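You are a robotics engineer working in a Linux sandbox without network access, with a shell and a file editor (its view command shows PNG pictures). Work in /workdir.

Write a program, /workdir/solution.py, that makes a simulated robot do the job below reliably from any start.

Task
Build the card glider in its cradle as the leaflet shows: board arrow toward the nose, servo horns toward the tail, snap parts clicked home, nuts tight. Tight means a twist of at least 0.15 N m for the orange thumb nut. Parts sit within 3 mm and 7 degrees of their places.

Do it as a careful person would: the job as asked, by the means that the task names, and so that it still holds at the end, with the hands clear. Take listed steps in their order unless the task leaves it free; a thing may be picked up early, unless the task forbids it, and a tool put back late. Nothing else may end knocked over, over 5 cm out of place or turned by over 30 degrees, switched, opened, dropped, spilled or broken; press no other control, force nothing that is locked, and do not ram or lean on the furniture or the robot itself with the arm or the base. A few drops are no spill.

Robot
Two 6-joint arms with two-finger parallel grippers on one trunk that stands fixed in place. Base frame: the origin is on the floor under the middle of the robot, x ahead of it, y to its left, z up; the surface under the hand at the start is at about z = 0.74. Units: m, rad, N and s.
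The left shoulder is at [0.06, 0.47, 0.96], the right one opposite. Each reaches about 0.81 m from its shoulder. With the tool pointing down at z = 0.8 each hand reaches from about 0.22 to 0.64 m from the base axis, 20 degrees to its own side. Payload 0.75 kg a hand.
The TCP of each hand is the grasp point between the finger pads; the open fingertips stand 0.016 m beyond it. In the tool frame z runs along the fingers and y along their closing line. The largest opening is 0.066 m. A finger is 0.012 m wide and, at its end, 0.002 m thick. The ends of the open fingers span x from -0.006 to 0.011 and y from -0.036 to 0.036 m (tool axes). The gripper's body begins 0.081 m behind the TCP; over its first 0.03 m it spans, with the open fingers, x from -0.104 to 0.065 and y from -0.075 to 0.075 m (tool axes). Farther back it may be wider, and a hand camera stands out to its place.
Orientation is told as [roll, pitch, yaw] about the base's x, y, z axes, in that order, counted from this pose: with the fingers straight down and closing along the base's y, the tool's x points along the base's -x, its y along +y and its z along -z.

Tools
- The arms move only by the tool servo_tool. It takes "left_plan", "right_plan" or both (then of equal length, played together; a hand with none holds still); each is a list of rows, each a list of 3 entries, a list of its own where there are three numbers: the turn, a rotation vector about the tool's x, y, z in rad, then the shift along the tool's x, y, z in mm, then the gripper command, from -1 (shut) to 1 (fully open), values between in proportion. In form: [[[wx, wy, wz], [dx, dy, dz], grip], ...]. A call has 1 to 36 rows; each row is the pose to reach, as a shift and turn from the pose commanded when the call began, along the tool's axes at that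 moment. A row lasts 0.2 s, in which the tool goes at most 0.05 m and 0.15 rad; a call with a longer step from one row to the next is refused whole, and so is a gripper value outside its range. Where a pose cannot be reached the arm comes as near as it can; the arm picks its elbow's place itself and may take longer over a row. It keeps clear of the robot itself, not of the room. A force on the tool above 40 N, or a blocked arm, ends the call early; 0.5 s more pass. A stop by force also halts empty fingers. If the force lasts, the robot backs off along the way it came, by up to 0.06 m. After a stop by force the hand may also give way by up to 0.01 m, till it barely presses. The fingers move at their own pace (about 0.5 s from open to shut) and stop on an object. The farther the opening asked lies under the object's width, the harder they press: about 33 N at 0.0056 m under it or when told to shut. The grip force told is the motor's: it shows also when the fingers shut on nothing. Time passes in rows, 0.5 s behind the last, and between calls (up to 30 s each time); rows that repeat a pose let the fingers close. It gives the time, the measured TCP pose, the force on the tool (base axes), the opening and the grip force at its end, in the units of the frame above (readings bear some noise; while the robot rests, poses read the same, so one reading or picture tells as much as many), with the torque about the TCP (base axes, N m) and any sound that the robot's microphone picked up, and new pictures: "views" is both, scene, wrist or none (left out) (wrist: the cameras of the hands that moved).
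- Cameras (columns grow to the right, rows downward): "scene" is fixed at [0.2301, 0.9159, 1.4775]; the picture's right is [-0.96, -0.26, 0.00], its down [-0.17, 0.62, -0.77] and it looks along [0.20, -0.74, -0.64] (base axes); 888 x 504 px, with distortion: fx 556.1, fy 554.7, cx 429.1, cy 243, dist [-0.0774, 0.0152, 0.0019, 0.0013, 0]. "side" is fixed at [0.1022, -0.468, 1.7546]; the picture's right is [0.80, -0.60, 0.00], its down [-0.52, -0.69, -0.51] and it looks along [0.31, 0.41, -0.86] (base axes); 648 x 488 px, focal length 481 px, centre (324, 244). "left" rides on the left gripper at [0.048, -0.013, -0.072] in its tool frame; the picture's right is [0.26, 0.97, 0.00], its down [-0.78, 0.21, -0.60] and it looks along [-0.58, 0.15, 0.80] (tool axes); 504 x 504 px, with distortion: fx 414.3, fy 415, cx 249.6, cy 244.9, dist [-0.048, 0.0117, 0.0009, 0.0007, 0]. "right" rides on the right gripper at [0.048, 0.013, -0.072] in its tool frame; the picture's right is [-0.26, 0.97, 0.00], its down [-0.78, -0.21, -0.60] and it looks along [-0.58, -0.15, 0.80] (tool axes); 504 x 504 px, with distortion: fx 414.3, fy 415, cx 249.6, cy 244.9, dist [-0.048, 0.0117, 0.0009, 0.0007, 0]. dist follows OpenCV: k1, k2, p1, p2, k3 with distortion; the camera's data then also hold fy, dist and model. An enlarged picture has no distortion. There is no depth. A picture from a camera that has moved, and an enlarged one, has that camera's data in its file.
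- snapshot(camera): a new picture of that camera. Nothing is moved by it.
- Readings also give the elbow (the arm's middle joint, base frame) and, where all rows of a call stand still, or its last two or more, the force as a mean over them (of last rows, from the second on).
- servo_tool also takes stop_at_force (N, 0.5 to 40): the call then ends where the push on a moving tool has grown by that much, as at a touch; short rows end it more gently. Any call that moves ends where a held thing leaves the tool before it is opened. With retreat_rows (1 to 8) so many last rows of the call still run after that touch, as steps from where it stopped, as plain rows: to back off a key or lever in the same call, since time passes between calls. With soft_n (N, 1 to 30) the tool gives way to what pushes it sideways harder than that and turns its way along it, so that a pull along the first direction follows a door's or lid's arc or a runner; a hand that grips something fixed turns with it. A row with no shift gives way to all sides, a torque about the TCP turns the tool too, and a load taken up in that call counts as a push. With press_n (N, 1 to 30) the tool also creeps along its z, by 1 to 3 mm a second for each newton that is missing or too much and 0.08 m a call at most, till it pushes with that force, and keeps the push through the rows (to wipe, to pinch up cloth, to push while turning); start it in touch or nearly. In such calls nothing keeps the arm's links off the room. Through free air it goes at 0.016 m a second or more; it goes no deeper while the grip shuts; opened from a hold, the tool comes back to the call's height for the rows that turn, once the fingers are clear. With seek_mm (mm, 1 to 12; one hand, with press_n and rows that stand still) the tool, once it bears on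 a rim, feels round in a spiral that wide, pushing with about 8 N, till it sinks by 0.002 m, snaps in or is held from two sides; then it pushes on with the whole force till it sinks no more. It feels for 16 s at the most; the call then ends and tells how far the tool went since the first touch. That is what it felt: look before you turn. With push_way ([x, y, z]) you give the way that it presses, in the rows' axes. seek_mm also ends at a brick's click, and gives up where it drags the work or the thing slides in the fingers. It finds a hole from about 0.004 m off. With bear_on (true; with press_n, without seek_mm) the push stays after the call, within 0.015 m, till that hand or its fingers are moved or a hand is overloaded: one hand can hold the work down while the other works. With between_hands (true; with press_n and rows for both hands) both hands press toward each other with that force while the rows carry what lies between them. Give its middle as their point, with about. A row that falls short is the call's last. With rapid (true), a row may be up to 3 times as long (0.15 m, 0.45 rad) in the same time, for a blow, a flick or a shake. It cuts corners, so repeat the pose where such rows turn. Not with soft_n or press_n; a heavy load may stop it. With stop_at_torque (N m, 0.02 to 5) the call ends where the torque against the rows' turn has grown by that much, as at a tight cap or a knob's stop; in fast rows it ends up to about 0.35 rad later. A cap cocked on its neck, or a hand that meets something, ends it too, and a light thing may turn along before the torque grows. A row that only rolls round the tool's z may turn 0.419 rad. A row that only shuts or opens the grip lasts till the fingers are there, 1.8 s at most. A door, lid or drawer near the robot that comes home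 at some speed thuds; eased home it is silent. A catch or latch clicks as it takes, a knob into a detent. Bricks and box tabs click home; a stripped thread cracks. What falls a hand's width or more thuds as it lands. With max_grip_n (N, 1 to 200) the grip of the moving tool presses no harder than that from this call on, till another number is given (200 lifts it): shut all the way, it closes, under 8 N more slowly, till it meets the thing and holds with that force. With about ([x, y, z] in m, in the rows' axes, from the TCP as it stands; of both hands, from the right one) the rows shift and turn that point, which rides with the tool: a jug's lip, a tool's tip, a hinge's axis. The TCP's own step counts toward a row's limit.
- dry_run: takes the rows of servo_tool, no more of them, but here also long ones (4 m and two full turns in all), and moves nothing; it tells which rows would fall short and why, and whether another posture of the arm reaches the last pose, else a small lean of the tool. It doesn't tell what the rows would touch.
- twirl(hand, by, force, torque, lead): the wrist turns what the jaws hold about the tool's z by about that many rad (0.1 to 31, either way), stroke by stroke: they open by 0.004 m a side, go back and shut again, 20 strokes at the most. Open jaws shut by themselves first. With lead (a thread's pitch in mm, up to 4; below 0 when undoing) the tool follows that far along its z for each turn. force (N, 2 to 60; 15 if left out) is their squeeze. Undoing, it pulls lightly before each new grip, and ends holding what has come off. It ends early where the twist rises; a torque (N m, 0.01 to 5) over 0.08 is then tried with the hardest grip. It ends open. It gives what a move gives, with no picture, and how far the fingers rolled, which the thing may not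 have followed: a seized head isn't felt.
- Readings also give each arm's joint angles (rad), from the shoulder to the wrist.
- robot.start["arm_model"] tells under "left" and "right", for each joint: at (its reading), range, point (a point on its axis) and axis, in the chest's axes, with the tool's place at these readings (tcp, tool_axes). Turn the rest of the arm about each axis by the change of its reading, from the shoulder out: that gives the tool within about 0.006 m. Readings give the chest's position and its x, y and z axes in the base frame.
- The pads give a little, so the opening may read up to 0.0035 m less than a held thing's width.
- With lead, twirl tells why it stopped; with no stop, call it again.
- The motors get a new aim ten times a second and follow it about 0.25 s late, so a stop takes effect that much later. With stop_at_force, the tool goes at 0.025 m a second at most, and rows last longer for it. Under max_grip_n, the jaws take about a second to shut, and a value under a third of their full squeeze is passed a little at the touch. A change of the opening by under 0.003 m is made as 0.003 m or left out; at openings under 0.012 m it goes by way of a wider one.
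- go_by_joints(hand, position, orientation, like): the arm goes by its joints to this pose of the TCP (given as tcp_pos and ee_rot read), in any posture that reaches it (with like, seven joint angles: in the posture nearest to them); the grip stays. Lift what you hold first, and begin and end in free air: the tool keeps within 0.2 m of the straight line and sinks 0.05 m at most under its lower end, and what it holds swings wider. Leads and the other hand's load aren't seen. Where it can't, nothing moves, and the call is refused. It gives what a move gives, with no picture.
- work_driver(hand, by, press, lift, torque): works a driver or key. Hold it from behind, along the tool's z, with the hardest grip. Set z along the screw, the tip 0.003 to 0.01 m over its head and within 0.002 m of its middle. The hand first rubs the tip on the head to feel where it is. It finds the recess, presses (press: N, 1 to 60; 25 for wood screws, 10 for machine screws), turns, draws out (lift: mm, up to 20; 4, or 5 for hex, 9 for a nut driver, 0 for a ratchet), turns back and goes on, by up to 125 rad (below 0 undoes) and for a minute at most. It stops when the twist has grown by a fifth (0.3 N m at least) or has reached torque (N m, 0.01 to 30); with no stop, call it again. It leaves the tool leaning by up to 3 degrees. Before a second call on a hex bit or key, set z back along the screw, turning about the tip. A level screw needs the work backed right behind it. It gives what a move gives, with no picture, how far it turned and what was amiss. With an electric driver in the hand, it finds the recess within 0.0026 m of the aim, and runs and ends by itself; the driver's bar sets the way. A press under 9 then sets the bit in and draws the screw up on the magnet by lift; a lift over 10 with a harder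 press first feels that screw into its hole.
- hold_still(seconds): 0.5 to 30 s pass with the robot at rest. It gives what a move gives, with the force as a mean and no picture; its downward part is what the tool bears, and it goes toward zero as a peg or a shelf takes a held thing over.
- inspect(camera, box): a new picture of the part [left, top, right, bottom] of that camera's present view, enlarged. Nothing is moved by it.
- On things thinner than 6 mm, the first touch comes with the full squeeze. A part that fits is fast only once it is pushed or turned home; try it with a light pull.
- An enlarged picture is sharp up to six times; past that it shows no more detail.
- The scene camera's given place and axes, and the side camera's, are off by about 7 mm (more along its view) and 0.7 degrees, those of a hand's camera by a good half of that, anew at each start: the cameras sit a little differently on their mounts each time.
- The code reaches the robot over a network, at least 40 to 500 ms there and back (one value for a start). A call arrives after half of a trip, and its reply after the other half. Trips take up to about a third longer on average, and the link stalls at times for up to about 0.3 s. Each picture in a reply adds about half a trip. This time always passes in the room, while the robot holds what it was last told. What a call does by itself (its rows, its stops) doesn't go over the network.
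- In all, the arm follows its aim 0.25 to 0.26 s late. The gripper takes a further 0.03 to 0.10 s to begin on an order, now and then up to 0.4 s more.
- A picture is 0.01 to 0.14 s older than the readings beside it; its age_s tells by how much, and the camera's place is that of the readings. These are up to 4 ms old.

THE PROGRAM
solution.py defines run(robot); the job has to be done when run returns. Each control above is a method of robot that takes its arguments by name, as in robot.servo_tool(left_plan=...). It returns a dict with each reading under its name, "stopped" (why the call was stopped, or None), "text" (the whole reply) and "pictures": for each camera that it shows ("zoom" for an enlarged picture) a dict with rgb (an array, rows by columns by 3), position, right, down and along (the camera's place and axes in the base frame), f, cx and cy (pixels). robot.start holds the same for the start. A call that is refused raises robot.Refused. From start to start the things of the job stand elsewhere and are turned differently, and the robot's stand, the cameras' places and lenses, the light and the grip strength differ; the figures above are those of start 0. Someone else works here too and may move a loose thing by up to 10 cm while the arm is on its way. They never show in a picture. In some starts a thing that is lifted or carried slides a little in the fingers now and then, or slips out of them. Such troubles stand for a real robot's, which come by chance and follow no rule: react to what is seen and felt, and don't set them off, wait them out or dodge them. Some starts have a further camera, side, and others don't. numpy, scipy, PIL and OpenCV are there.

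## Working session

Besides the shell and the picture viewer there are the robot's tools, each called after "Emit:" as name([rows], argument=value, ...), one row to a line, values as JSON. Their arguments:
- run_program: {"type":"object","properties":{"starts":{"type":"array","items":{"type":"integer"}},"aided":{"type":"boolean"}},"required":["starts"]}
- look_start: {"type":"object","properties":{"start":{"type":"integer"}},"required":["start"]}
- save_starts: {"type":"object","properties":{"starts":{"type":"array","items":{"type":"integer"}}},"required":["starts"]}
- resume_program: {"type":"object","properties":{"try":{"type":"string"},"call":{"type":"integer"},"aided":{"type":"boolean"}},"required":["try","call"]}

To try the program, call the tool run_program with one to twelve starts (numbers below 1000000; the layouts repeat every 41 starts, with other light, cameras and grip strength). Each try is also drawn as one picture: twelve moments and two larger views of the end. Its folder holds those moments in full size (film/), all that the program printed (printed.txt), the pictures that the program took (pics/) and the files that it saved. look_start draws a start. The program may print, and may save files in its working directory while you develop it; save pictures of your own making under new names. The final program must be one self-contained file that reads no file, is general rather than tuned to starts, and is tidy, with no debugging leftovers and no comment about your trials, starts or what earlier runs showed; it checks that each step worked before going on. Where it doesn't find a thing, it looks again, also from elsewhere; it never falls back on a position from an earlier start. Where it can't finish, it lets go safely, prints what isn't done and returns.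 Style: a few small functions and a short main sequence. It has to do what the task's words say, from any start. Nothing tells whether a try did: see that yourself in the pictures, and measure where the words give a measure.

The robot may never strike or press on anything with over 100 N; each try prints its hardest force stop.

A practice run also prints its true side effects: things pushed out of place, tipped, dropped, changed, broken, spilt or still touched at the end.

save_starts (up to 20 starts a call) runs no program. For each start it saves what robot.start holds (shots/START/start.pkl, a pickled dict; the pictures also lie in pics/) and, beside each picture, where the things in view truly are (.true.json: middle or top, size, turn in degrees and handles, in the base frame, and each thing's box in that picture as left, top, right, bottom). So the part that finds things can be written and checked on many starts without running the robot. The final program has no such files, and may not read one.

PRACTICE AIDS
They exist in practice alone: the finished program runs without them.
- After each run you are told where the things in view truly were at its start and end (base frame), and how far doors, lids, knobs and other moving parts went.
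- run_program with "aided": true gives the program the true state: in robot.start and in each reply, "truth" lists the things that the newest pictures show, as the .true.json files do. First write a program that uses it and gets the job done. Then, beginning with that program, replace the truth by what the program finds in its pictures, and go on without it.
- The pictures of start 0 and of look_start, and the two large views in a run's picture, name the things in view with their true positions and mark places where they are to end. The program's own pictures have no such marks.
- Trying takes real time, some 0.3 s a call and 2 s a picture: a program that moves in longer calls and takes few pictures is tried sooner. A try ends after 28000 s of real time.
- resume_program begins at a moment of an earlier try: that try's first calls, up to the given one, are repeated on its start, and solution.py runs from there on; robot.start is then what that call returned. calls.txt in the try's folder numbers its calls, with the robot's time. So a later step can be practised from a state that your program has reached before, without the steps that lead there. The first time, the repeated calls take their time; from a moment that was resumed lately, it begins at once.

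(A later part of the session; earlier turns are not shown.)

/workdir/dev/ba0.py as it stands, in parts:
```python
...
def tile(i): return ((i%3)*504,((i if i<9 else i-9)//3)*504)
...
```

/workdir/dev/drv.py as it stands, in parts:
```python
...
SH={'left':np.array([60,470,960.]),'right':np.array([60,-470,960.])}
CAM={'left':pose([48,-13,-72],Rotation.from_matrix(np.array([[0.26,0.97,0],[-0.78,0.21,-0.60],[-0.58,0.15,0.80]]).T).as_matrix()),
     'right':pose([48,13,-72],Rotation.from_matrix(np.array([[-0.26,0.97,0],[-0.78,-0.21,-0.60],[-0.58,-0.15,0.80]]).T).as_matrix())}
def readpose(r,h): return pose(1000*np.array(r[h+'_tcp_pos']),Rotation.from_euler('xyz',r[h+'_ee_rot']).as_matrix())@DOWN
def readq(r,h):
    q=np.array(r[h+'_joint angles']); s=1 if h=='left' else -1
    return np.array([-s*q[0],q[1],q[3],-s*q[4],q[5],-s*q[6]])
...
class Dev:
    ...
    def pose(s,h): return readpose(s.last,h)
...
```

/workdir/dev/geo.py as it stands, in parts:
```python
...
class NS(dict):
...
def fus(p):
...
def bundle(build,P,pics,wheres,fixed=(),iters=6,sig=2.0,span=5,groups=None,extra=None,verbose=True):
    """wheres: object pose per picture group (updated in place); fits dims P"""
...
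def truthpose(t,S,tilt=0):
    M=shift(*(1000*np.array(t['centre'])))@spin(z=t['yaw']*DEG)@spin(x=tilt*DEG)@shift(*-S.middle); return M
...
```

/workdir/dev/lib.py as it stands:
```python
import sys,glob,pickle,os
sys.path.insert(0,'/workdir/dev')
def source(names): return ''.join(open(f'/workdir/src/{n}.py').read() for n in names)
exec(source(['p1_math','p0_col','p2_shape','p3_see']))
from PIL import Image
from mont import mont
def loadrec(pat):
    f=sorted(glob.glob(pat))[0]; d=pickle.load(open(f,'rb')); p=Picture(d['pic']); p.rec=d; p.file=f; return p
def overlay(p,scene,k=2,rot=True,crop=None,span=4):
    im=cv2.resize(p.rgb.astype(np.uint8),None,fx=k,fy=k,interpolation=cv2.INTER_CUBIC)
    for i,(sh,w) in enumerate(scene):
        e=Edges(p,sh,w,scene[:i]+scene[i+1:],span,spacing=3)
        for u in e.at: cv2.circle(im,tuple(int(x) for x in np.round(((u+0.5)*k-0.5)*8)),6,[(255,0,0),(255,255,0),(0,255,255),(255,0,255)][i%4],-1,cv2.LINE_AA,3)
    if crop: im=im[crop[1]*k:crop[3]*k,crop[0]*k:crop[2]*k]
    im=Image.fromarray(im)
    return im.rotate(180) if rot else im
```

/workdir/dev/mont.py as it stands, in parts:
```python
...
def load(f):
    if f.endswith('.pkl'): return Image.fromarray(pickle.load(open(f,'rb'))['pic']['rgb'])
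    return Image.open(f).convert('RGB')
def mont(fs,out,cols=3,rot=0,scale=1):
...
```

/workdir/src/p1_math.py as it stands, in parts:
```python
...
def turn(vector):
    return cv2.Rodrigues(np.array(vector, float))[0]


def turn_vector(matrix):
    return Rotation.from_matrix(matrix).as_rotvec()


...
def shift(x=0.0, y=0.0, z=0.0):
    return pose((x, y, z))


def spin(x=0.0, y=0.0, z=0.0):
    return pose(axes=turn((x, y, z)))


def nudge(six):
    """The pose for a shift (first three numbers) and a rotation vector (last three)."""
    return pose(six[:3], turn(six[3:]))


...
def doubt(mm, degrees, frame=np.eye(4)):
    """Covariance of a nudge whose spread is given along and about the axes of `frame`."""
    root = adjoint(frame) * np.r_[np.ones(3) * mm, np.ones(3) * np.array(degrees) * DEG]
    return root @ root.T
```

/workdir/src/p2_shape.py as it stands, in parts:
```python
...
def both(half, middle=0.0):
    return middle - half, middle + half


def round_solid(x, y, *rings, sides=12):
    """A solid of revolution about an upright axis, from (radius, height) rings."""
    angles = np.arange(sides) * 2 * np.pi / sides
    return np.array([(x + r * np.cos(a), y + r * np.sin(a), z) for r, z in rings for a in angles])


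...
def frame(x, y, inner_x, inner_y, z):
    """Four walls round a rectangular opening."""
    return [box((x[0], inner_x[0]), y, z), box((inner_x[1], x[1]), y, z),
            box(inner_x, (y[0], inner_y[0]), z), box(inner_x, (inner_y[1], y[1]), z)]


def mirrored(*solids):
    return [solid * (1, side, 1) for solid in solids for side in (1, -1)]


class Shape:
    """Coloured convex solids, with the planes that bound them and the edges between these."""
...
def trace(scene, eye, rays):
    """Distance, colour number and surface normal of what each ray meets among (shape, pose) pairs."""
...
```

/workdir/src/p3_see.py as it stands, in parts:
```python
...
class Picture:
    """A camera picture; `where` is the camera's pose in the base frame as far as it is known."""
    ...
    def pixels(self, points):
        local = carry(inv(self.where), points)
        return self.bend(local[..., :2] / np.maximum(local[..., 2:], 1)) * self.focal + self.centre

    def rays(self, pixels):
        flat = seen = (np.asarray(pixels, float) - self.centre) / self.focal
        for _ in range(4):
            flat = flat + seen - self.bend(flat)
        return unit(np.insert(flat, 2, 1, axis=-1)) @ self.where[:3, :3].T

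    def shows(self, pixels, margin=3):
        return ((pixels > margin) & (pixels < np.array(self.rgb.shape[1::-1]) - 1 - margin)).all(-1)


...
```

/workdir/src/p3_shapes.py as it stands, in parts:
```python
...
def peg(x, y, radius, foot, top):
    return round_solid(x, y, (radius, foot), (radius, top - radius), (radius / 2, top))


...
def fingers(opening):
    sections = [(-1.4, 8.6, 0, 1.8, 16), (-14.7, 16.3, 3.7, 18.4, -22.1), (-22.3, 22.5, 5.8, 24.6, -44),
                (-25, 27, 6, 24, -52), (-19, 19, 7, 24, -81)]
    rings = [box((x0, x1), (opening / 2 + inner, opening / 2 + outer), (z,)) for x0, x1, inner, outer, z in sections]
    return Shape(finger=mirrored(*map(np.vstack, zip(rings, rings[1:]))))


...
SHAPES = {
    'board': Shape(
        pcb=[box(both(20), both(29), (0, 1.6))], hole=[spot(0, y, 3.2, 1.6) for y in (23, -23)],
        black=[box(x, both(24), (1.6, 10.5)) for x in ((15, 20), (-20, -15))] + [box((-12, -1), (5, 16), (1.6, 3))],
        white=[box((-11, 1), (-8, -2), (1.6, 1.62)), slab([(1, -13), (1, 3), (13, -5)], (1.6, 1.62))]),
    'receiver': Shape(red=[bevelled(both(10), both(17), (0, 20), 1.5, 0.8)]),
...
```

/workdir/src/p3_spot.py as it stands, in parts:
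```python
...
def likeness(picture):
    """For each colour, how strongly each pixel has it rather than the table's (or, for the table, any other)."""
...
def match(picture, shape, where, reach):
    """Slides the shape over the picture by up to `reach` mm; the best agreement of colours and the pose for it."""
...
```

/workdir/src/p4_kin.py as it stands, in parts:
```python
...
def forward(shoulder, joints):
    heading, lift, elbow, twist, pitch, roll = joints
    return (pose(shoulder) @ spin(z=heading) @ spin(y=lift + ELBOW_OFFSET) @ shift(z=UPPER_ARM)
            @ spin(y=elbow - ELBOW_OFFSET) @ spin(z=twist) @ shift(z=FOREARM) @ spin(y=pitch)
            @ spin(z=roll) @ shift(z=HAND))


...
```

```bash
cd /workdir; cat > dev/lib2.py <<'E'
from drv import *
from geo import *
exec(source(['p3_shapes','p3_spot']))
np.set_printoptions(linewidth=200,suppress=True,precision=2)
def handeye(p,h,w=66):
    """true camera pose in tool frame"""
    old=p.where; p.where=CAM[h]; f=Fit([(p,[])],fingers(w),np.eye(4),doubt((2.3,2.3,5),0.25,CAM[h]),(50,16,6)); p.where=old
    return inv(f.where)@CAM[h],f.score
def prep(p,cam=None,w=66):
    p.likeness=likeness(p); H,W=p.rgb.shape[:2]; p.clear=np.ones((H,W),bool); p.hand=[]
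    if cam is not None:
        p.hand=[(fingers(w),p.where@inv(cam))]
        g=np.stack(np.meshgrid(np.arange(2,W,4),np.arange(2,H,4)),-1)
        hid=trace(p.hand,p.where[:3,3],p.rays(g.reshape(-1,2)))[1].reshape(g.shape[:2])>0
        p.clear=cv2.resize(cv2.dilate(hid.astype(np.uint8),np.ones((3,3))),(W,H),interpolation=cv2.INTER_NEAREST)==0
    p.clear[[0,-1]]=False; p.clear[:,[0,-1]]=False
E
cat > dev/c1.py <<'E'
from lib2 import *
F=NS(pickle.load(open('/workdir/tmp/fus.pkl','rb'))[0]); F.update(nz=28.8,nx=114,ny=14,hx0=94,hx1=108,hy=7,hz=43.3); print(F)
S=Shape(**fus(F)); out=[]
for s in range(4):
    for h in SH:
        fs=sorted(glob.glob(f'/workdir/runs/009_start{s}/rec*{h}_cal*')); ps=[loadrec(f) for f in fs]
        cams=[handeye(p,h) for p in ps[:4]]; cam=max(cams,key=lambda c:c[1])[0]
        print(s,h,np.array([np.r_[gap(CAM[h],c[0])*[1,1,1,57,57,57],c[1]] for c in cams]))
        for p in ps:
            t=time.time(); p.where=readpose(p.rec['read'],h)@cam; prep(p,cam)
            sc,M=match(p,S,shift(430,20,740)@spin(z=-np.pi/2),90); t1=time.time()
            f=Fit([(p,p.hand)],S,M,doubt((5,5,12),2.5,inv(M)@p.where@shift(z=norm(M[:3,3]-p.where[:3,3]))),(30,12,6,4))
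            print(p.file[-22:],round(sc,2),M[:3,3],round(f.score,2),f.where[:3,3],turn_vector(f.where[:3,:3]@turn([0,0,np.pi/2]))/DEG,round(t1-t,2),round(time.time()-t1,2))
            out.append((s,h,p.file,cam,f.where,f.score))
pickle.dump(out,open('/workdir/tmp/cal.pkl','wb'))
E
python3 dev/c1.py > tmp/c1.txt; head -70 tmp/c1.txt
```

```text
{'L': 85, 'W': np.float64(41.954692320052), 't': np.float64(2.8628001348838885), 'H': np.float64(52.912764942072954), 'F': np.float64(24.200047690087025), 'B': np.float64(21.57266344860814), 'bx0': np.float64(29.55907366339029), 'bx1': np.float64(66.35378521427609), 'by': np.float64(33.32667070269232), 'ft': np.float64(2.7740200572117852), 'bz': np.float64(30.992196800108506), 'rx0': np.float64(-67.43598930032503), 'rx1': np.float64(-40.69555487330183), 'ry': np.float64(20.362992571046686), 'lc': np.float64(-4.030053372375983), 'lx': np.float64(15.895745570991071), 'ly0': np.float64(19.118161061998503), 'ly1': np.float64(26.863957482994294), 'lz': np.float64(32.985239324195234), 'sx0': np.float64(-11.961182227708262), 'sx1': np.float64(47.92006025676344), 'sy': np.float64(71.96668447887106), 'sz': np.float64(42.947079446109065), 'sz0': np.float64(32.567776239574286), 'px0': np.float64(-63.93992978952341), 'px1': np.float64(-26.14148236587475), 'py': np.float64(67.88475298588764), 'pz': np.float64(51.1317244187815), 'pz0': np.float64(29.457774340234632), 'ix0': np.float64(-59.34125460352751), 'ix1': np.float64(-30.66060345107659), 'iy0': np.float64(50.126888098225436), 'iy1': np.float64(63.795257087472756), 'stx': np.float64(32.973897683016155), 'sty': np.float64(58.04351970328698), 'stz': np.float64(65.24350904255367), 'pnx': np.float64(0.006078531337483001), 'pnz': np.float64(57.29886838542626), 'pr': np.float64(2.9609599329915173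), 'sr': np.float64(3.015449179423145), 'tx': np.float64(-114.14822317079465), 'ty': np.float64(14.018574273289293), 'tz': np.float64(28.84238185789077), 'tz0': np.float64(21.50142968467766), 'gx0': np.float64(-108.14073253817578), 'gx1': np.float64(-94.01953998585255), 'gy': np.float64(7.038874233331396), 'gz': np.float64(43.276912058239525), 'nx': 114, 'ny': 14, 'nz': 28.8, 'hx0': 94, 'hx1': 108, 'hy': 7, 'hz': 43.3, 'ly': np.float64(23.027919205649653), 'lr': np.float64(2.3671845077453715), 'lpz': np.float64(40.28766194569361), 'gc': np.float64(-0.015034570782077239), 'cx0': np.float64(-262.4590964156525), 'cx1': np.float64(117.918893382667), 'cy': np.float64(53.9453850383059), 'cz': np.float64(7.471913389399176), 'wx0': np.float64(-4.934465432149701), 'wx1': np.float64(38.771859225230585), 'wy': np.float64(150.00318304074904), 'wz': np.float64(7.792383224360341), 'ky0': np.float64(132.51625010447242), 'ky1': np.float64(148.1198611425572), 'kz': np.float64(42.55700296681061), 'kx0': np.float64(-4.909983564193589), 'kx1': np.float64(34.77360701301777), 'ox0': np.float64(-246.21347291742157), 'ox1': np.float64(-206.99146451864567), 'oy': np.float64(11.40993797624106), 'oz': np.float64(28.345800783506654)}
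0 left [[-0.71  0.14  0.47 -0.78 -0.1   0.15  0.74]
 [-0.79  0.08  0.48 -0.81 -0.06  0.15  0.78]
 [-0.57  0.26  0.48 -0.69 -0.18  0.12  0.69]
 [-0.8   0.1   0.5  -0.78 -0.05  0.15  0.77]]
0/rec006_left_cal0.pkl 0.64 [458.31  42.09 740.  ] 0.75 [458.07  52.91 744.32] [-1.42 -0.39 -1.7 ] 0.72 0.6
0/rec007_left_cal1.pkl 0.67 [456.34  44.46 740.  ] 0.71 [458.36  50.1  744.13] [-1.46 -0.52 -1.31] 0.51 0.79
0/rec008_left_cal2.pkl 0.33 [460.77  44.13 740.  ] 0.76 [460.53  56.34 742.63] [-1.22 -0.47 -1.39] 0.5 0.9
0/rec009_left_cal3.pkl 0.67 [455.51  47.92 740.  ] 0.73 [459.81  45.48 742.15] [-1.49 -0.39 -1.27] 0.44 0.53
0/rec010_left_cal4.pkl 0.46 [479.85  86.13 740.  ] 0.25 [473.83  80.75 732.72] [ 1.07 -2.38  0.49] 0.53 0.61
0/rec011_left_cal5.pkl 0.52 [460.32  43.05 740.  ] 0.71 [457.34  55.83 741.24] [-0.82  0.23 -1.9 ] 0.51 0.85
0/rec012_left_cal6.pkl 0.08 [465.08  37.15 740.  ] 0.29 [462.63  32.62 743.6 ] [-1.61 -1.22 -0.85] 0.48 1.09
0/rec013_left_cal7.pkl 0.47 [455.85  46.99 740.  ] 0.74 [458.58  51.57 742.22] [-1.93 -0.03 -1.37] 0.53 0.7
0/rec014_left_cal8.pkl 0.44 [459.27  41.77 740.  ] 0.73 [459.4   53.72 744.84] [-1.56 -0.69 -1.07] 0.53 1.0
0/rec015_left_cal9.pkl 0.63 [465.38  50.86 740.  ] 0.74 [461.48  46.97 742.87] [-1.41 -0.61 -1.17] 0.45 0.55
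/rec016_left_cal10.pkl 0.62 [470.84  55.31 740.  ] 0.71 [463.92  47.09 741.81] [-1.49 -0.63 -1.35] 0.45 0.61
/rec017_left_cal11.pkl 0.22 [454.52  46.08 740.  ] 0.38 [463.74  47.49 745.87] [ 0.17 -1.58  0.48] 0.51 0.77
0 right [[ 0.13  0.4   3.23  0.05  0.28 -0.33  0.79]
 [ 0.08  0.55  3.13  0.12  0.29 -0.37  0.7 ]
 [-0.06  0.42  3.13  0.02  0.38 -0.38  0.49]
 [ 0.14  0.42  3.17  0.05  0.27 -0.35  0.69]]
/rec018_right_cal0.pkl 0.38 [480.86 114.49 740.  ] 0.19 [480.77 123.53 736.13] [-1.53 -0.95  3.3 ] 0.48 0.59
/rec019_right_cal1.pkl 0.37 [473.95  90.55 740.  ] 0.31 [463.37  87.67 745.19] [-2.04 -4.34  5.58] 0.48 0.59
/rec020_right_cal2.pkl 0.36 [481.34  35.44 740.  ] 0.27 [473.63  46.11 729.9 ] [-4.04 -1.52  3.91] 0.48 0.68
/rec021_right_cal3.pkl 0.43 [457.71  33.05 740.  ] 0.36 [449.24  49.02 729.6 ] [-0.6  -3.    5.32] 0.47 0.49
/rec022_right_cal4.pkl 0.52 [466.67  72.98 740.  ] 0.38 [471.83  62.17 731.81] [-0.15 -2.05  3.78] 0.46 0.62
/rec023_right_cal5.pkl 0.44 [447.05  88.35 740.  ] 0.29 [458.94  82.18 740.3 ] [ 0.67 -1.13  6.25] 0.48 0.58
/rec024_right_cal6.pkl 0.48 [471.1   68.68 740.  ] 0.73 [470.81  57.48 737.24] [-2.74 -4.31  3.58] 0.43 0.74
/rec025_right_cal7.pkl 0.47 [476.62  87.6  740.  ] 0.25 [462.61  86.68 741.6 ] [-3.98 -1.23  3.11] 0.47 0.5
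/rec026_right_cal8.pkl 0.47 [470.2  96.1 740. ] 0.24 [474.88  99.78 722.53] [-7.98 -1.94 -0.34] 0.47 0.55
/rec027_right_cal9.pkl 0.46 [472.32  39.08 740.  ] 0.44 [462.48  50.86 728.45] [ 0.84 -3.41  4.28] 0.45 0.5
rec028_right_cal10.pkl 0.44 [483.07  89.79 740.  ] 0.19 [480.29  87.91 742.53] [-0.95 -1.89 -2.73] 0.46 0.64
rec029_right_cal11.pkl 0.41 [471.41  51.32 740.  ] 0.74 [467.16  56.44 742.32] [-3.71 -3.65  3.37] 0.47 0.62
1 left [[-0.88 -0.17 -9.03  0.    0.45  0.06  0.75]
 [-1.08 -0.34 -8.96 -0.08  0.55  0.06  0.78]
 [ 1.95 -1.67 -2.08 -0.1  -0.01  0.54  0.57]
 [-0.97 -0.21 -9.02 -0.03  0.5   0.09  0.74]]
1/rec000_left_cal0.pkl 0.68 [397.7   -4.59 740.  ] 0.7 [394.92  -4.2  756.37] [-3.82  1.03 -2.45] 0.45 0.62
1/rec001_left_cal1.pkl 0.68 [404.36  -3.96 740.  ] 0.71 [397.78  -7.29 750.92] [-3.51  1.47 -1.02] 0.53 0.63
1/rec002_left_cal2.pkl 0.48 [396.63  10.14 740.  ] 0.73 [402.71   2.01 753.52] [-3.65  1.07 -1.7 ] 0.51 0.85
1/rec003_left_cal3.pkl 0.65 [393.78 -20.07 740.  ] 0.71 [395.49 -13.28 746.28] [-3.53  1.75 -1.61] 0.44 0.44
1/rec004_left_cal4.pkl 0.46 [397.83 -13.12 740.  ] 0.35 [403.08 -11.6  742.12] [-2.15  1.54 -0.45] 0.42 0.53
1/rec005_left_cal5.pkl 0.57 [405.21   5.79 740.  ] 0.75 [396.08   2.39 747.94] [-2.8   2.58 -1.69] 0.34 0.69
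1/rec006_left_cal6.pkl 0.18 [394.6   5.8 740. ] 0.41 [406.79  10.14 752.49] [-2.85  0.75 -1.82] 0.42 0.76
1/rec007_left_cal7.pkl 0.61 [402.63  -8.6  740.  ] 0.79 [398.49  -3.28 751.11] [-4.08  2.06 -1.61] 0.45 0.72
1/rec008_left_cal8.pkl 0.55 [405.58 -16.71 740.  ] 0.76 [404.38  -3.39 755.25] [-4.04  0.9  -0.56] 0.47 0.53
1/rec009_left_cal9.pkl 0.64 [396.15  -9.17 740.  ] 0.71 [398.56 -11.15 746.61] [-3.44  1.43 -1.39] 0.43 0.51
/rec010_left_cal10.pkl 0.4 [413.49   0.36 740.  ] 0.79 [406.01  -6.36 750.42] [-3.84  1.07 -2.27] 0.43 0.52
/rec011_left_cal11.pkl 0.35 [421.79  -5.09 740.  ] 0.72 [415.64   2.57 754.07] [-3.08 -0.44  0.76] 0.45 0.94
/rec012_left_cal12.pkl 0.53 [412.23   3.53 740.  ] 0.72 [404.35  -6.18 750.36] [-3.28  0.71 -0.66] 0.43 0.54
/rec013_left_cal13.pkl 0.29 [416.15  -0.95 740.  ] 0.74 [411.65  -1.25 754.21] [-3.68 -0.07  0.2 ] 0.48 0.87
/rec014_left_cal14.pkl 0.59 [408.66 -10.04 740.  ] 0.77 [405.77  -5.71 747.37] [-3.44  0.89 -1.82] 0.46 0.55
/rec015_left_cal15.pkl 0.35 [403.75  -2.68 740.  ] 0.74 [403.67  -1.45 746.85] [-3.77  1.64 -1.32] 0.45 0.75
1 right [[ 1.64  2.11  1.27  0.03 -0.04  0.21  0.75]
 [ 1.54  2.15  1.23  0.03  0.02  0.21  0.62]
 [ 1.72  1.93  1.33 -0.06 -0.08  0.23  0.7 ]
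 [ 1.7   1.99  1.32 -0.02 -0.08  0.23  0.75]]
/rec016_right_cal0.pkl 0.34 [404.31   0.79 740.  ] 0.75 [412.76  10.06 740.97] [-0.79 -0.63  3.49] 0.44 0.77
/rec017_right_cal1.pkl 0.45 [404.8   13.13 740.  ] 0.71 [406.03   7.8  741.35] [ 0.96 -0.44  2.95] 0.48 0.69
/rec018_right_cal2.pkl 0.48 [403.76   8.01 740.  ] 0.73 [401.71   7.81 739.23] [-0.17 -0.92  3.41] 0.48 0.5
/rec019_right_cal3.pkl 0.63 [412.52  15.65 740.  ] 0.72 [408.74   9.9  740.33] [-0.21 -0.1   3.36] 0.44 0.54
/rec020_right_cal4.pkl 0.58 [397.35  -4.36 740.  ] 0.74 [408.38  10.75 739.64] [-1.31 -0.75  3.44] 0.51 0.71
/rec021_right_cal5.pkl 0.59 [412.14  -0.45 740.  ] 0.74 [410.03  10.41 740.26] [ 0.02 -0.43  3.28] 0.42 0.69
/rec022_right_cal6.pkl 0.58 [400.13  13.02 740.  ] 0.68 [403.96  11.29 739.04] [-0.63 -0.49  3.49] 0.47 0.56
/rec023_right_cal7.pkl 0.46 [408.1   -5.08 740.  ] 0.33 [411.91  -6.34 740.24] [-0.7  -1.41  3.41] 0.45 0.7
/rec024_right_cal8.pkl 0.52 [400.98  -1.93 740.  ] 0.73 [401.97   8.63 740.05] [ 0.03 -0.39  3.41] 0.45 0.57
/rec025_right_cal9.pkl 0.54 [408.46   7.43 740.  ] 0.75 [407.51   3.53 738.47] [-1.26 -0.33  3.42] 0.45 0.62
rec026_right_cal10.pkl 0.56 [409.47   4.9  740.  ] 0.76 [409.5    1.59 741.58] [-1.94  0.64  3.  ] 0.49 0.77
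rec027_right_cal11.pkl 0.29 [425.71   8.58 740.  ] 0.72 [416.16   9.41 742.94] [-1.45 -0.66  3.07] 0.48 0.81
rec028_right_cal12.pkl 0.31 [412.23  -1.72 740.  ] 0.74 [408.7    9.89 740.51] [-0.49  0.26  3.19] 0.46 0.63
```

```bash
cd /workdir; cat > dev/c2.py <<'E'
from lib2 import *
from scipy.optimize import least_squares
D=pickle.load(open('/workdir/tmp/cal.pkl','rb'))
def model(h,q,x,mode):
    q=q+x[:6]
    if 'g' in mode:
        a=q[1]+ELBOW_OFFSET; b=q[1]+q[2]; T=forward(SH[h],q)
        q=q+np.array([0,x[6]*np.sin(a)+x[7]*np.sin(b),x[8]*np.sin(b),0,x[9]*np.sin(b+q[4]),0])
    T=forward(SH[h],q)
    if 'b' in mode: T=pose(SH[h])@nudge(np.r_[x[10:13]*300,x[13:16]])@pose(-SH[h])@T
    if 't' in mode: T=T@nudge(np.r_[x[16:19]*300,x[19:22]])
    return T
for s in range(4):
  data=[]
  for st,h,f,cam,w,sc in D:
    if st==s and sc>0.6:
        r=pickle.load(open(f,'rb'))['read']; T=readpose(r,h); q=readq(r,h)
        data.append((h,q,inv(forward(SH[h],q))@T,inv(T)@w))
  for mode in ('','g','gt','gbt'):
    def res(x,prior=True):
        Fw=shift(x[0],x[1],740)@spin(z=x[2]); o=[]
        for h,q,fix,rel in data:
            o.append(gap(Fw@shift(z=40),model(h,q,x[3+22*(h=='right'):][:22],mode)@fix@rel@shift(z=40))*[1,1,1,200,200,200])
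        return np.r_[np.concatenate(o),x[3:]/0.06] if prior else np.array(o)
    r=least_squares(res,np.r_[430,20,-np.pi/2,np.zeros(44)]); e=res(r.x,False)
    print(s,mode.ljust(3),len(data),'rms',np.sqrt((e**2).mean(0))*[1,1,1,.286,.286,.286],r.x[:2],round(r.x[2]/DEG,2))
    if mode in('','g'): print('     L',r.x[3:13]/DEG,'R',r.x[25:35]/DEG)
E
python3 dev/c2.py
```

```text
0     11 rms [0.31 0.34 0.25 0.2  0.18 0.1 ] [459.92  61.61] -89.66
     L [ 0.    0.5  -0.63  0.63  1.33 -1.86  0.   -0.    0.    0.  ] R [-1.74 -0.47  0.47  5.04  0.19  2.07  0.    0.    0.    0.  ]
0 g   11 rms [0.25 0.22 0.15 0.16 0.14 0.05] [462.08  62.89] -89.35
     L [ 0.25  0.74  0.31  0.62  1.38 -1.91 -0.2   0.04 -1.17 -0.16] R [-1.94  0.46 -0.54  5.07  0.6   1.51 -0.74  0.54 -0.46 -3.16]
0 gt  11 rms [0.13 0.23 0.16 0.04 0.07 0.03] [462.09  63.14] -89.5
0 gbt 11 rms [0.14 0.21 0.14 0.03 0.06 0.02] [461.85  63.95] -89.44
1     29 rms [0.61 0.7  0.75 0.23 0.19 0.1 ] [408.83  11.59] -89.67
     L [-0.89  0.71 -0.45  3.27  1.09 -2.89 -0.    0.   -0.    0.  ] R [ 0.18  0.14 -0.16  0.55 -0.13  3.26  0.    0.    0.    0.  ]
1 g   29 rms [0.61 0.66 0.75 0.22 0.18 0.1 ] [408.97  11.75] -89.62
     L [-0.88  0.32 -0.5   3.29  1.06 -2.94 -0.1   0.45  0.1  -0.35] R [ 0.17  0.06 -0.63  0.57 -0.13  3.2  -0.16  0.26  0.41 -0.21]
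1 gt  29 rms [0.48 0.52 0.75 0.09 0.11 0.09] [409.62  12.02] -89.88
1 gbt 29 rms [0.41 0.44 0.57 0.07 0.06 0.09] [409.19  12.37] -89.66
2     24 rms [0.6  0.49 0.29 0.25 0.19 0.07] [410.84 -41.52] -90.29
     L [-1.06  0.19 -0.06  1.94 -1.35 -0.91  0.   -0.    0.    0.  ] R [-0.1   0.35 -0.28 -0.26  0.55 -3.7   0.    0.    0.    0.  ]
2 g   24 rms [0.52 0.51 0.28 0.25 0.17 0.07] [411.12 -41.93] -90.29
     L [-1.06  0.27  0.67  1.94 -1.26 -0.94 -0.19  0.17 -0.96 -0.39] R [-0.15 -0.2  -0.57 -0.26  0.52 -3.74 -0.05  0.56  0.37 -0.2 ]
2 gt  24 rms [0.21 0.18 0.22 0.06 0.06 0.06] [411.15 -41.24] -90.23
2 gbt 24 rms [0.19 0.16 0.21 0.05 0.06 0.05] [410.98 -40.54] -90.15
3     19 rms [0.31 0.47 0.38 0.18 0.13 0.08] [457.84  60.19] -90.17
     L [-1.36  0.5  -0.28  3.48  0.08 -1.75 -0.   -0.    0.    0.  ] R [ 0.91  0.4  -0.27 -1.86  0.2  -0.53  0.    0.    0.    0.  ]
3 g   19 rms [0.28 0.46 0.31 0.16 0.13 0.08] [458.31  59.67] -90.18
     L [-1.38  0.32 -0.38  3.51  0.14 -1.78 -0.34  0.55 -0.11 -0.3 ] R [ 0.86  0.41  0.15 -1.88  0.17 -0.56  0.1  -0.15 -0.34 -0.01]
3 gt  19 rms [0.16 0.36 0.34 0.07 0.08 0.06] [458.31  60.21] -90.3
3 gbt 19 rms [0.11 0.18 0.24 0.05 0.04 0.04] [460.77  61.5 ] -90.04
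```

```bash
cd /workdir; cat > dev/c3.py <<'E'
from lib2 import *
from scipy.optimize import least_squares
import geo
D=pickle.load(open('/workdir/tmp/cal.pkl','rb'))
def model(h,q,x): return forward(SH[h],q+x[:6])@nudge(np.r_[x[6:9]*300,x[9:12]])
F=NS(pickle.load(open('/workdir/tmp/fus.pkl','rb'))[0]); F.update(nz=28.8,nx=114,ny=14,hx0=94,hx1=108,hy=7,hz=43.3,gc=1.2,nz0=21.5,wx1=35,
  e0=85,e1=95,ey0=26,ey1=40,ez=28,f0=68,f1=82,fy1=52,dx0=-85,dx1=105,dy=30,dz=21,pc=2.5,lcn=2,sc=1)
def fus2(p):
    d=fus(p); d['black']=[b*(s,1,1) for s in(1,-1) for b in mirrored(box((p.e0,p.e1),(p.ey0,p.ey1),(p.cz,p.ez)),box((p.f0,p.f1),(p.W,p.fy1),(p.cz,p.ez)))]
    d['wood'].append(box((p.dx0,p.dx1),both(p.dy),(p.cz,p.dz))); return d
if __name__=='__main__':
  S=Shape(**fus2(F)); out=[]
  for s in range(4):
    items=[]
    for st,h,f,cam,w,sc in D:
        if st==s:
            p=loadrec(f); r=p.rec['read']; T=readpose(r,h); q=readq(r,h); items.append([h,q,inv(forward(SH[h],q))@T,inv(T)@w,sc,p,cam])
    for it in range(2):
        def res(x):
            Fw=shift(x[0],x[1],740)@spin(z=x[2])
            return np.r_[np.concatenate([gap(Fw@shift(z=40),model(h,q,x[3+12*(h=='right'):][:12])@fix@rel@shift(z=40))*[1,1,1,200,200,200] for h,q,fix,rel,sc,p,cam in items if sc>0.55]),x[3:]/np.tile([.06]*6+[.01]*6,2)]
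        x=least_squares(res,np.r_[430,20,-np.pi/2,np.zeros(24)]).x; Fw=shift(x[0],x[1],740)@spin(z=x[2])
        for I in items:
            h,q,fix,rel,sc,p,cam=I; T=model(h,q,x[3+12*(h=='right'):][:12])@fix; p.where=T@cam
            f=Fit([(p,[(fingers(66),T)])],S,Fw,doubt(2,0.6),(12,6,4)); I[3]=inv(T)@f.where; I[4]=f.score
            if it: out.append((s,h,p.file,cam,Fw@inv(f.where)@p.where,Fw,f.score))
        print(s,np.array([I[4] for I in items]))
  pickle.dump(out,open('/workdir/tmp/cal2.pkl','wb'))
E
python3 dev/c3.py
cat > dev/c4.py <<'E'
from c3 import *
D=pickle.load(open('/workdir/tmp/cal2.pkl','rb'))
pics=[];wh=[]
for s,h,f,cam,C,Fw,sc in D:
    if sc>0.68 and norm(C[:3,3]-Fw[:3,3])<300:
        p=loadrec(f); p.where=C; p.hand=[(fingers(66),C@inv(cam))]; pics.append(p); wh.append(Fw.copy())
pics=pics[::2]; wh=wh[::2]; print(len(pics))
bundle(fus2,F,pics,wh,fixed=['L','pc','lcn','sc','nz0'],iters=7,span=8,sig=3,extra=lambda p,w:p.hand)
pickle.dump(dict(F),open('/workdir/tmp/fus2.pkl','wb'))
S=Shape(**fus2(F))
mont([overlay(pics[i],[(S,wh[i])]+pics[i].hand,k=1) for i in np.linspace(0,len(pics)-1,6).astype(int)],'/workdir/tmp/a.png',3)
E
python3 dev/c4.py
```

```text
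0 [0.71 0.67 0.72 0.69 0.7  0.69 0.75 0.71 0.69 0.7  0.69 0.7  0.68 0.72 0.73 0.69 0.68 0.7  0.71 0.67 0.69 0.7  0.71 0.72]
0 [0.71 0.67 0.72 0.69 0.7  0.69 0.75 0.71 0.69 0.7  0.69 0.7  0.68 0.72 0.73 0.69 0.68 0.7  0.71 0.67 0.69 0.7  0.71 0.71]
1 [0.67 0.67 0.69 0.68 0.72 0.7  0.71 0.73 0.71 0.67 0.76 0.67 0.68 0.7  0.74 0.71 0.71 0.67 0.7  0.68 0.71 0.71 0.65 0.68 0.69 0.72 0.75 0.69 0.68 0.7  0.69 0.69]
1 [0.67 0.67 0.69 0.68 0.72 0.7  0.71 0.73 0.71 0.67 0.76 0.67 0.68 0.7  0.74 0.71 0.71 0.67 0.7  0.68 0.71 0.71 0.65 0.68 0.69 0.72 0.75 0.69 0.68 0.7  0.69 0.69]
2 [0.6  0.58 0.63 0.6  0.65 0.64 0.64 0.64 0.62 0.61 0.65 0.57 0.6  0.61 0.67 0.68 0.73 0.74 0.71 0.76 0.74 0.76 0.67 0.75 0.73 0.77 0.72 0.69 0.73 0.72 0.7  0.72]
2 [0.6  0.58 0.63 0.6  0.65 0.64 0.64 0.64 0.62 0.61 0.65 0.57 0.6  0.61 0.67 0.68 0.73 0.74 0.71 0.76 0.74 0.76 0.67 0.75 0.73 0.77 0.72 0.69 0.73 0.72 0.7  0.72]
3 [0.7  0.65 0.71 0.68 0.67 0.71 0.74 0.7  0.68 0.69 0.67 0.68 0.69 0.66 0.67 0.7  0.64 0.66 0.61 0.61 0.6  0.62 0.57 0.63 0.62 0.63 0.67 0.63 0.63 0.65 0.64 0.64]
3 [0.7  0.65 0.71 0.68 0.67 0.71 0.74 0.7  0.68 0.69 0.67 0.68 0.69 0.66 0.67 0.7  0.64 0.66 0.61 0.61 0.6  0.62 0.57 0.63 0.62 0.63 0.67 0.63 0.63 0.65 0.64 0.64]
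19
score 0.776 36758 W=41.97,t=2.93,H=52.74,F=23.95,B=21.55,bx0=29.57,bx1=66.40,by=33.38,ft=2.83,bz=30.74,rx0=-67.46,rx1=-40.63,ry=20.37,lc=-4.03,lx=15.85,ly0=19.13,ly1=26.85,lz=32.77,sx0=-11.95,sx1=47.94,sy=71.94,sz=42.78,sz0=32.30,px0=-63.90,px1=-26.05,py=67.92,pz=50.93,pz0=29.20,ix0=-59.27,ix1=-30.64,iy0=50.18,iy1=63.80,stx=33.08,sty=57.99,stz=65.06,pnx=0.05,pnz=57.09,pr=2.98,sr=3.01,tx=-113.96,ty=13.98,tz=28.88,tz0=21.50,gx0=-108.08,gx1=-93.93,gy=6.98,gz=43.03,nx=114.05,ny=13.96,nz=28.61,hx0=94.07,hx1=107.99,hy=7.02,hz=43.11,ly=23.00,lr=2.32,lpz=40.08,gc=-0.02,cx0=-262.18,cx1=117.62,cy=53.93,cz=7.64,wx0=-4.91,wx1=34.73,wy=149.93,wz=7.76,ky0=132.33,ky1=147.93,kz=42.44,kx0=-4.79,kx1=34.75,ox0=-246.32?,ox1=-206.77,oy=11.74,oz=28.70,e0=85.28,e1=93.01,ey0=30.99,ey1=41.93,ez=26.24,f0=68.15,f1=84.00,fy1=50.92,dx0=-82.58,dx1=105.05,dy=26.72,dz=20.97?
```

View /workdir/tmp/a.png

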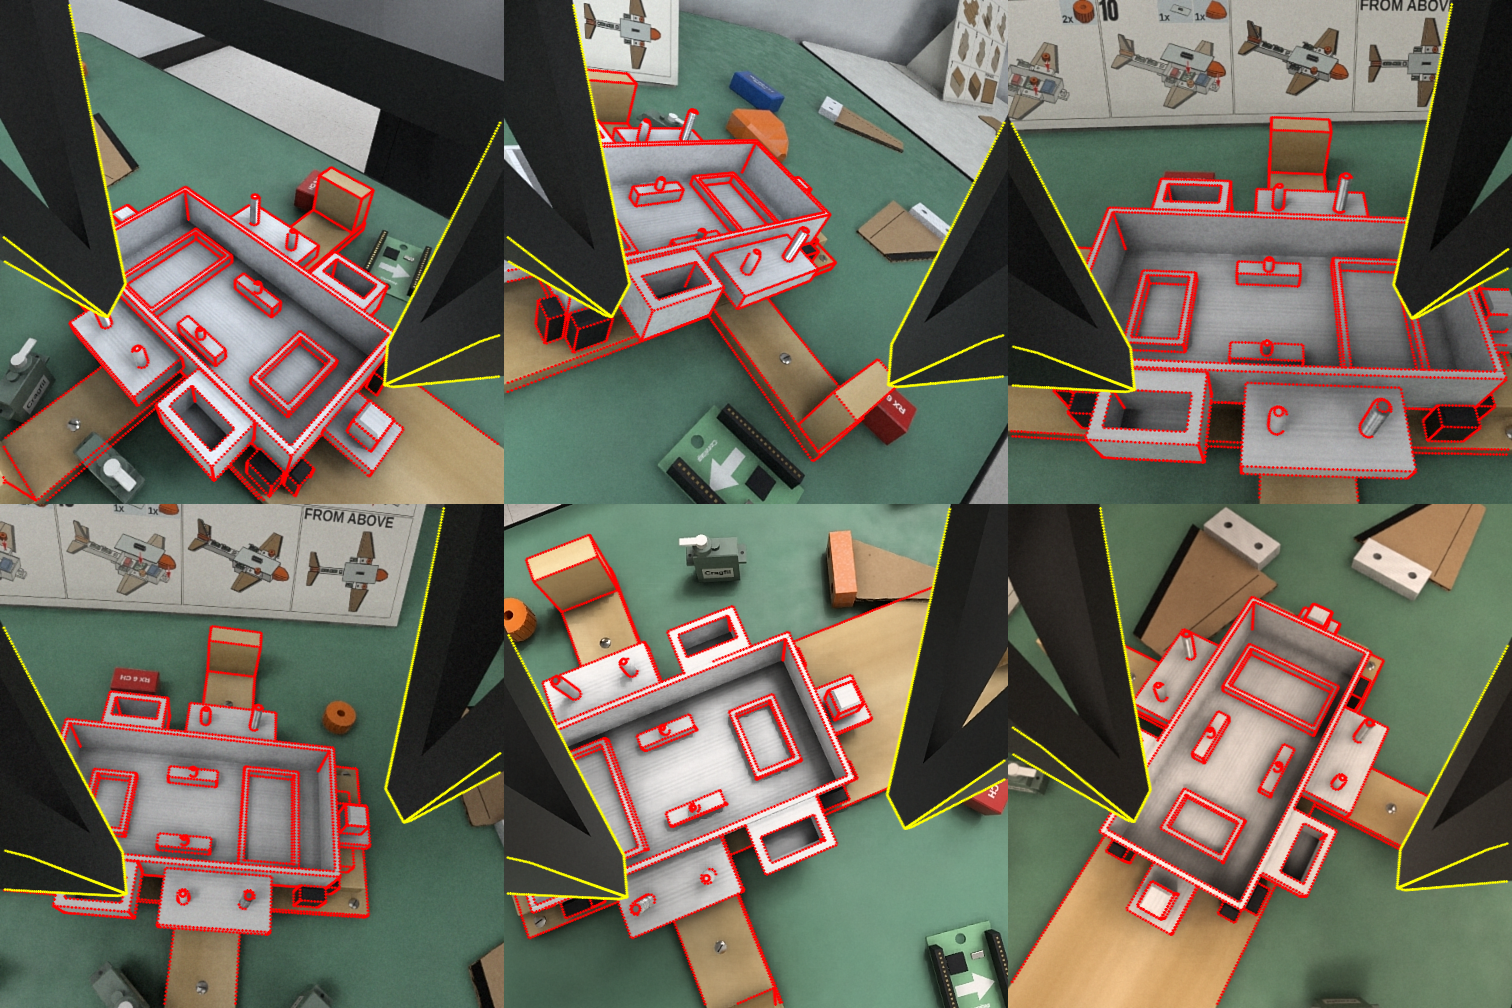

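```bash
cd /workdir; cat >> src/p3_shapes.py <<'E'
CRADLE = Shape(
    white=[*frame(both(85), both(42), both(82), both(39), (22, 53)), box(both(85), both(42), (22, 24.5)),
           *frame(both(18.4, 48), both(33.4), both(15.6, 48), both(30.6), (24.5, 31)),
           *frame(both(13.4, -54), both(20.4), both(10.6, -54), both(17.6), (24.5, 31)),
           *[box(both(14.5, x), both(14), (22, 29)) for x in (99.5, -99.5)],
           *[box(both(7, x), both(7), (29, 43.3)) for x in (101, -101)],
           *mirrored(box((-20, 12), (19.1, 26.9), (24.5, 33)), peg(-4, 23, 2.35, 33, 40.3),
                     box((-12, 48), (42, 72), (32.6, 43)), peg(0, 58, 3, 43, 57.3),
                     *frame((-64, -26), (42, 68), both(14.35, -45), both(6.85, 57), (29.5, 51.2)),
                     box((-64, -26), (42, 68), (29.5, 32)))],
    label=mirrored(round_solid(33, 58, (3, 43), (3, 63.8), (2, 65.3))),
    black=[solid * (end, 1, 1) for end in (1, -1)
           for solid in mirrored(box((85.3, 93), (31, 42), (8, 26.5)), box((68, 84), (42, 51), (8, 26.5)))],
    wood=[box((-262, 118), both(54), (0, 8)), box((-5, 35), both(150), (0, 8)), box((-83, 105), both(27), (8, 22)),
          box((-246, -207), both(12), (8, 29)), *mirrored(box((-5, 35), (132.3, 148), (8, 42.8)))])
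E
cat >> dev/lib2.py <<'E'
NAMES={'glider control board':'board','glider receiver':'receiver','glider battery':'battery','glider tail boom':'boom','glider servo':'servo','card tailplane':'tailplane','card tail fin':'fin','left card wing':'left wing','right card wing':'right wing','orange thumb nut':'nut','clear glider hatch':'hatch','glider nose':'nose'}
def truthposes(t):
    S=SHAPES[NAMES[t['name']]]; return [truthpose(t,S,s*t['tilt']) for s in ((1,-1) if t['tilt']>5 else (1,))]
E
cat > dev/c5.py <<'E'
from lib2 import *
import json
D=pickle.load(open('/workdir/tmp/cal2.pkl','rb')); stats={}; seen={}
for s,h,f,cam,C,Fw,sc in D[::2]:
    p=loadrec(f); p.where=C; prep(p,cam); tr=pickle.load(open(f'/workdir/shots/{s}/start.pkl','rb'))
    things=json.load(open(f'/workdir/shots/{s}/pics/000_scene.true.json'))['things']
    scene=[(CRADLE,Fw)]; names=['cradle']
    for t in things:
        n=NAMES[t['name']]; S=SHAPES[n]
        if not p.shows(p.pixels(1000*np.array(t['centre'])),20): continue
        fs=[Fit([(p,p.hand+[(CRADLE,Fw)])],S,M,doubt(2.5,1.5),(10,5,3)) for M in truthposes(t)]; f=max(fs,key=lambda f:f.score)
        if f.count>25: seen.setdefault(n,[]).append((round(f.score,2),f.count))
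        if f.score>0.35 and f.count>25: scene.append((S,f.where)); names.append(n)
    g=np.stack(np.meshgrid(np.arange(2,504,2),np.arange(2,504,2)),-1); col=trace(scene+p.hand,C[:3,3],p.rays(g.reshape(-1,2)))[1].reshape(g.shape[:2])
    red, green, blue = np.moveaxis(np.log(p.smooth + 6), 2, 0); tint = np.dstack([(red + green + blue) / 3, red - green, blue - green])
    greenish = (tint[..., 1] < -0.2) & (tint[..., 2] < 0) & (tint[..., 0] > 3.6); ref=np.median(tint[greenish],axis=0)
    tint=(tint-ref)[g[...,1],g[...,0]]; stats.setdefault('ref',{}).setdefault((s,h),[]).append(ref[None])
    for c,i in COLOUR_INDEX.items():
        m=cv2.erode((col==i).astype(np.uint8),np.ones((3,3) if c not in('hole',) else (1,1)))>0
        if c=='table': m&=greenish[g[...,1],g[...,0]]
        stats.setdefault(c,{}).setdefault((s,h),[]).append(tint[m])
for n,v in seen.items(): print(n,np.percentile([x[0] for x in v],[5,25,50,75,95]),len(v))
for c,d in stats.items():
    per=[np.vstack(v) for v in d.values()]; per=[v for v in per if len(v)>(20 if c!='ref' else 1)]
    if not per: continue
    A=np.vstack([v[np.random.randint(len(v),size=2000)] for v in per]); q=np.percentile(A,[10,50,90],axis=0)
    print(c.ljust(7),len(per),q[1],(q[2]-q[0])/2.56,'medians sd',np.std([np.median(v,0) for v in per],0),'corr',np.corrcoef(A.T)[[0,0,1],[1,2,2]])
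E
python3 dev/c5.py
```

```text
receiver [0.57 0.68 0.73 0.76 0.79] 44
servo [0.49 0.54 0.57 0.61 0.67] 115
left wing [0.73 0.77 0.81 0.84 0.89] 19
right wing [0.78 0.82 0.86 0.88 0.9 ] 15
board [0.43 0.61 0.73 0.77 0.81] 38
nose [0.66 0.72 0.76 0.79 0.8 ] 4
nut [0.65 0.81 0.85 0.87 0.91] 25
boom [0.63 0.72 0.81 0.83 0.86] 20
tailplane [0.51 0.66 0.77 0.83 0.87] 12
fin [0.52 0.69 0.73 0.76 0.79] 23
hatch [0.44 0.5  0.53 0.57 0.59] 13
battery [0.53 0.58 0.68 0.71 0.76] 7
ref     8 [ 4.7  -0.28 -0.16] [0.13 0.04 0.05] medians sd [0.11 0.04 0.04] corr [ 0.27  0.2  -0.75]
table   8 [ 0. -0. -0.] [0.13 0.02 0.01] medians sd [0. 0. 0.] corr [-0.08  0.33  0.67]
white   8 [0.39 0.29 0.17] [0.32 0.01 0.01] medians sd [0.04 0.   0.01] corr [0.12 0.21 0.28]
wood    8 [ 0.22  0.44 -0.15] [0.31 0.02 0.04] medians sd [0.07 0.01 0.  ] corr [-0.29  0.44 -0.6 ]
card    8 [ 0.2   0.47 -0.09] [0.12 0.02 0.01] medians sd [0.05 0.01 0.01] corr [-0.51  0.45 -0.34]
orange  8 [-0.09  0.86 -0.46] [0.38 0.1  0.22] medians sd [0.2  0.08 0.16] corr [-0.4   0.58 -0.89]
red     8 [-0.31  1.27  0.09] [0.56 0.25 0.08] medians sd [0.35 0.1  0.04] corr [-0.53  0.91 -0.36]
blue    3 [-0.43 -0.26  0.69] [0.32 0.23 0.11] medians sd [0.13 0.06 0.02] corr [ 0.91 -0.79 -0.84]
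black   8 [-1.21  0.3   0.1 ] [0.4  0.07 0.1 ] medians sd [0.11 0.01 0.02] corr [ 0.2  -0.08 -0.32]
pcb     5 [ 0.15  0.01 -0.08] [0.15 0.05 0.04] medians sd [0.01 0.02 0.02] corr [0.32 0.43 0.96]
grey    8 [-0.41  0.16  0.05] [0.36 0.04 0.04] medians sd [0.19 0.02 0.02] corr [0.56 0.8  0.56]
glass   4 [0.09 0.19 0.14] [0.12 0.04 0.01] medians sd [0.07 0.02 0.01] corr [0.57 0.5  0.83]
hole    8 [-0.21  0.29 -0.06] [0.71 0.48 0.44] medians sd [0.34 0.36 0.29] corr [-0.75  0.7  -0.78]
label   8 [0.31 0.29 0.16] [0.37 0.02 0.03] medians sd [0.11 0.01 0.01] corr [0.2  0.76 0.24]
finger  8 [-1.03  0.28  0.12] [0.28 0.03 0.03] medians sd [0.07 0.01 0.  ] corr [-0.18 -0.24  0.33]
```

```bash
cd /workdir; cat > src/p0_col.py <<'E'
# Each colour as seen against the table: log brightness, log red/green, log blue/green, then their spreads.
TINTS = {
    'table': (-0.1, 0.0, 0.0, 0.4, 0.05, 0.035),
    'white': (0.45, 0.28, 0.16, 0.35, 0.06, 0.045),
    'wood': (0.2, 0.44, -0.15, 0.35, 0.06, 0.07),
    'card': (0.15, 0.46, -0.09, 0.25, 0.07, 0.05),
    'orange': (-0.05, 0.86, -0.46, 0.4, 0.16, 0.25),
    'red': (-0.3, 1.25, 0.1, 0.55, 0.3, 0.12),
    'blue': (-0.45, -0.25, 0.7, 0.4, 0.27, 0.17),
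    'black': (-1.2, 0.27, 0.1, 0.4, 0.11, 0.11),
    'pcb': (0.15, 0.01, -0.06, 0.25, 0.07, 0.05),
    'grey': (-0.4, 0.16, 0.06, 0.38, 0.06, 0.05),
    'glass': (-0.05, 0.18, 0.13, 0.3, 0.06, 0.04),
    'hole': (-0.5, 0.3, 0.0, 0.7, 0.45, 0.35),
    'label': (0.0, 0.26, 0.14, 0.6, 0.06, 0.05),
    'finger': (-1.05, 0.28, 0.12, 0.35, 0.07, 0.07)}
COLOUR_INDEX = {name: i for i, name in enumerate(TINTS)}
TINT, TINT_SPREAD = np.hsplit(np.array(list(TINTS.values())), 2)
LOG_RGB = TINT @ np.array([[3, 3, 3], [2, -1, -1], [-1, -1, 2]]) / 3
E
python3 - <<'E'
import sys; sys.path.insert(0,'dev')
from lib2 import *
R=[]
for s in range(40):
    st=pickle.load(open(f'/workdir/shots/{s}/start.pkl','rb'))
    for h in st['pictures']:
        p=Picture(st['pictures'][h])
        red, green, blue = np.moveaxis(np.log(p.smooth + 6), 2, 0); tint = np.dstack([(red + green + blue) / 3, red - green, blue - green])
        g=(tint[...,1]+tint[...,2]<-0.25)&(tint[...,1]<-0.08)&(tint[...,2]<0.03)&(tint[...,0]>3.7)
        R.append([h in SH,g.mean(),*np.median(tint[g],0),*(np.percentile(tint[g],90,axis=0)-np.percentile(tint[g],10,axis=0))])
R=np.array(R)
for k in (1,0): print(np.percentile(R[R[:,0]==k],[0,5,50,95,100],axis=0))
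E
```

```text
[[ 1.    0.24  4.46 -0.46 -0.25  0.11  0.04  0.02]
 [ 1.    0.3   4.53 -0.37 -0.24  0.18  0.04  0.02]
 [ 1.    0.43  4.73 -0.3  -0.17  0.27  0.05  0.03]
 [ 1.    0.54  4.93 -0.24 -0.12  0.39  0.07  0.04]
 [ 1.    0.62  5.01 -0.2  -0.05  0.45  0.08  0.05]]
[[ 0.    0.09  4.32 -0.38 -0.24  0.22  0.04  0.02]
 [ 0.    0.13  4.5  -0.34 -0.22  0.26  0.04  0.02]
 [ 0.    0.23  4.71 -0.29 -0.16  0.37  0.06  0.03]
 [ 0.    0.33  4.93 -0.22 -0.12  0.55  0.08  0.04]
 [ 0.    0.36  5.04 -0.2  -0.1   0.59  0.08  0.05]]
```

```bash
cd /workdir; python3 - <<'E'
import sys; sys.path.insert(0,'dev')
from lib2 import *
ims=[]
for s,c in ((0,'scene'),(0,'side'),(10,'scene'),(4,'scene')):
    im=Image.open(f'shots/{s}/pics/000_{c}.png').convert('RGB'); a=np.asarray(im)/255.
    ims.append(Image.fromarray((a**0.7*255).astype(np.uint8)))
mont(ims,'tmp/a.png',2)
E
```

```text
(no output)
```

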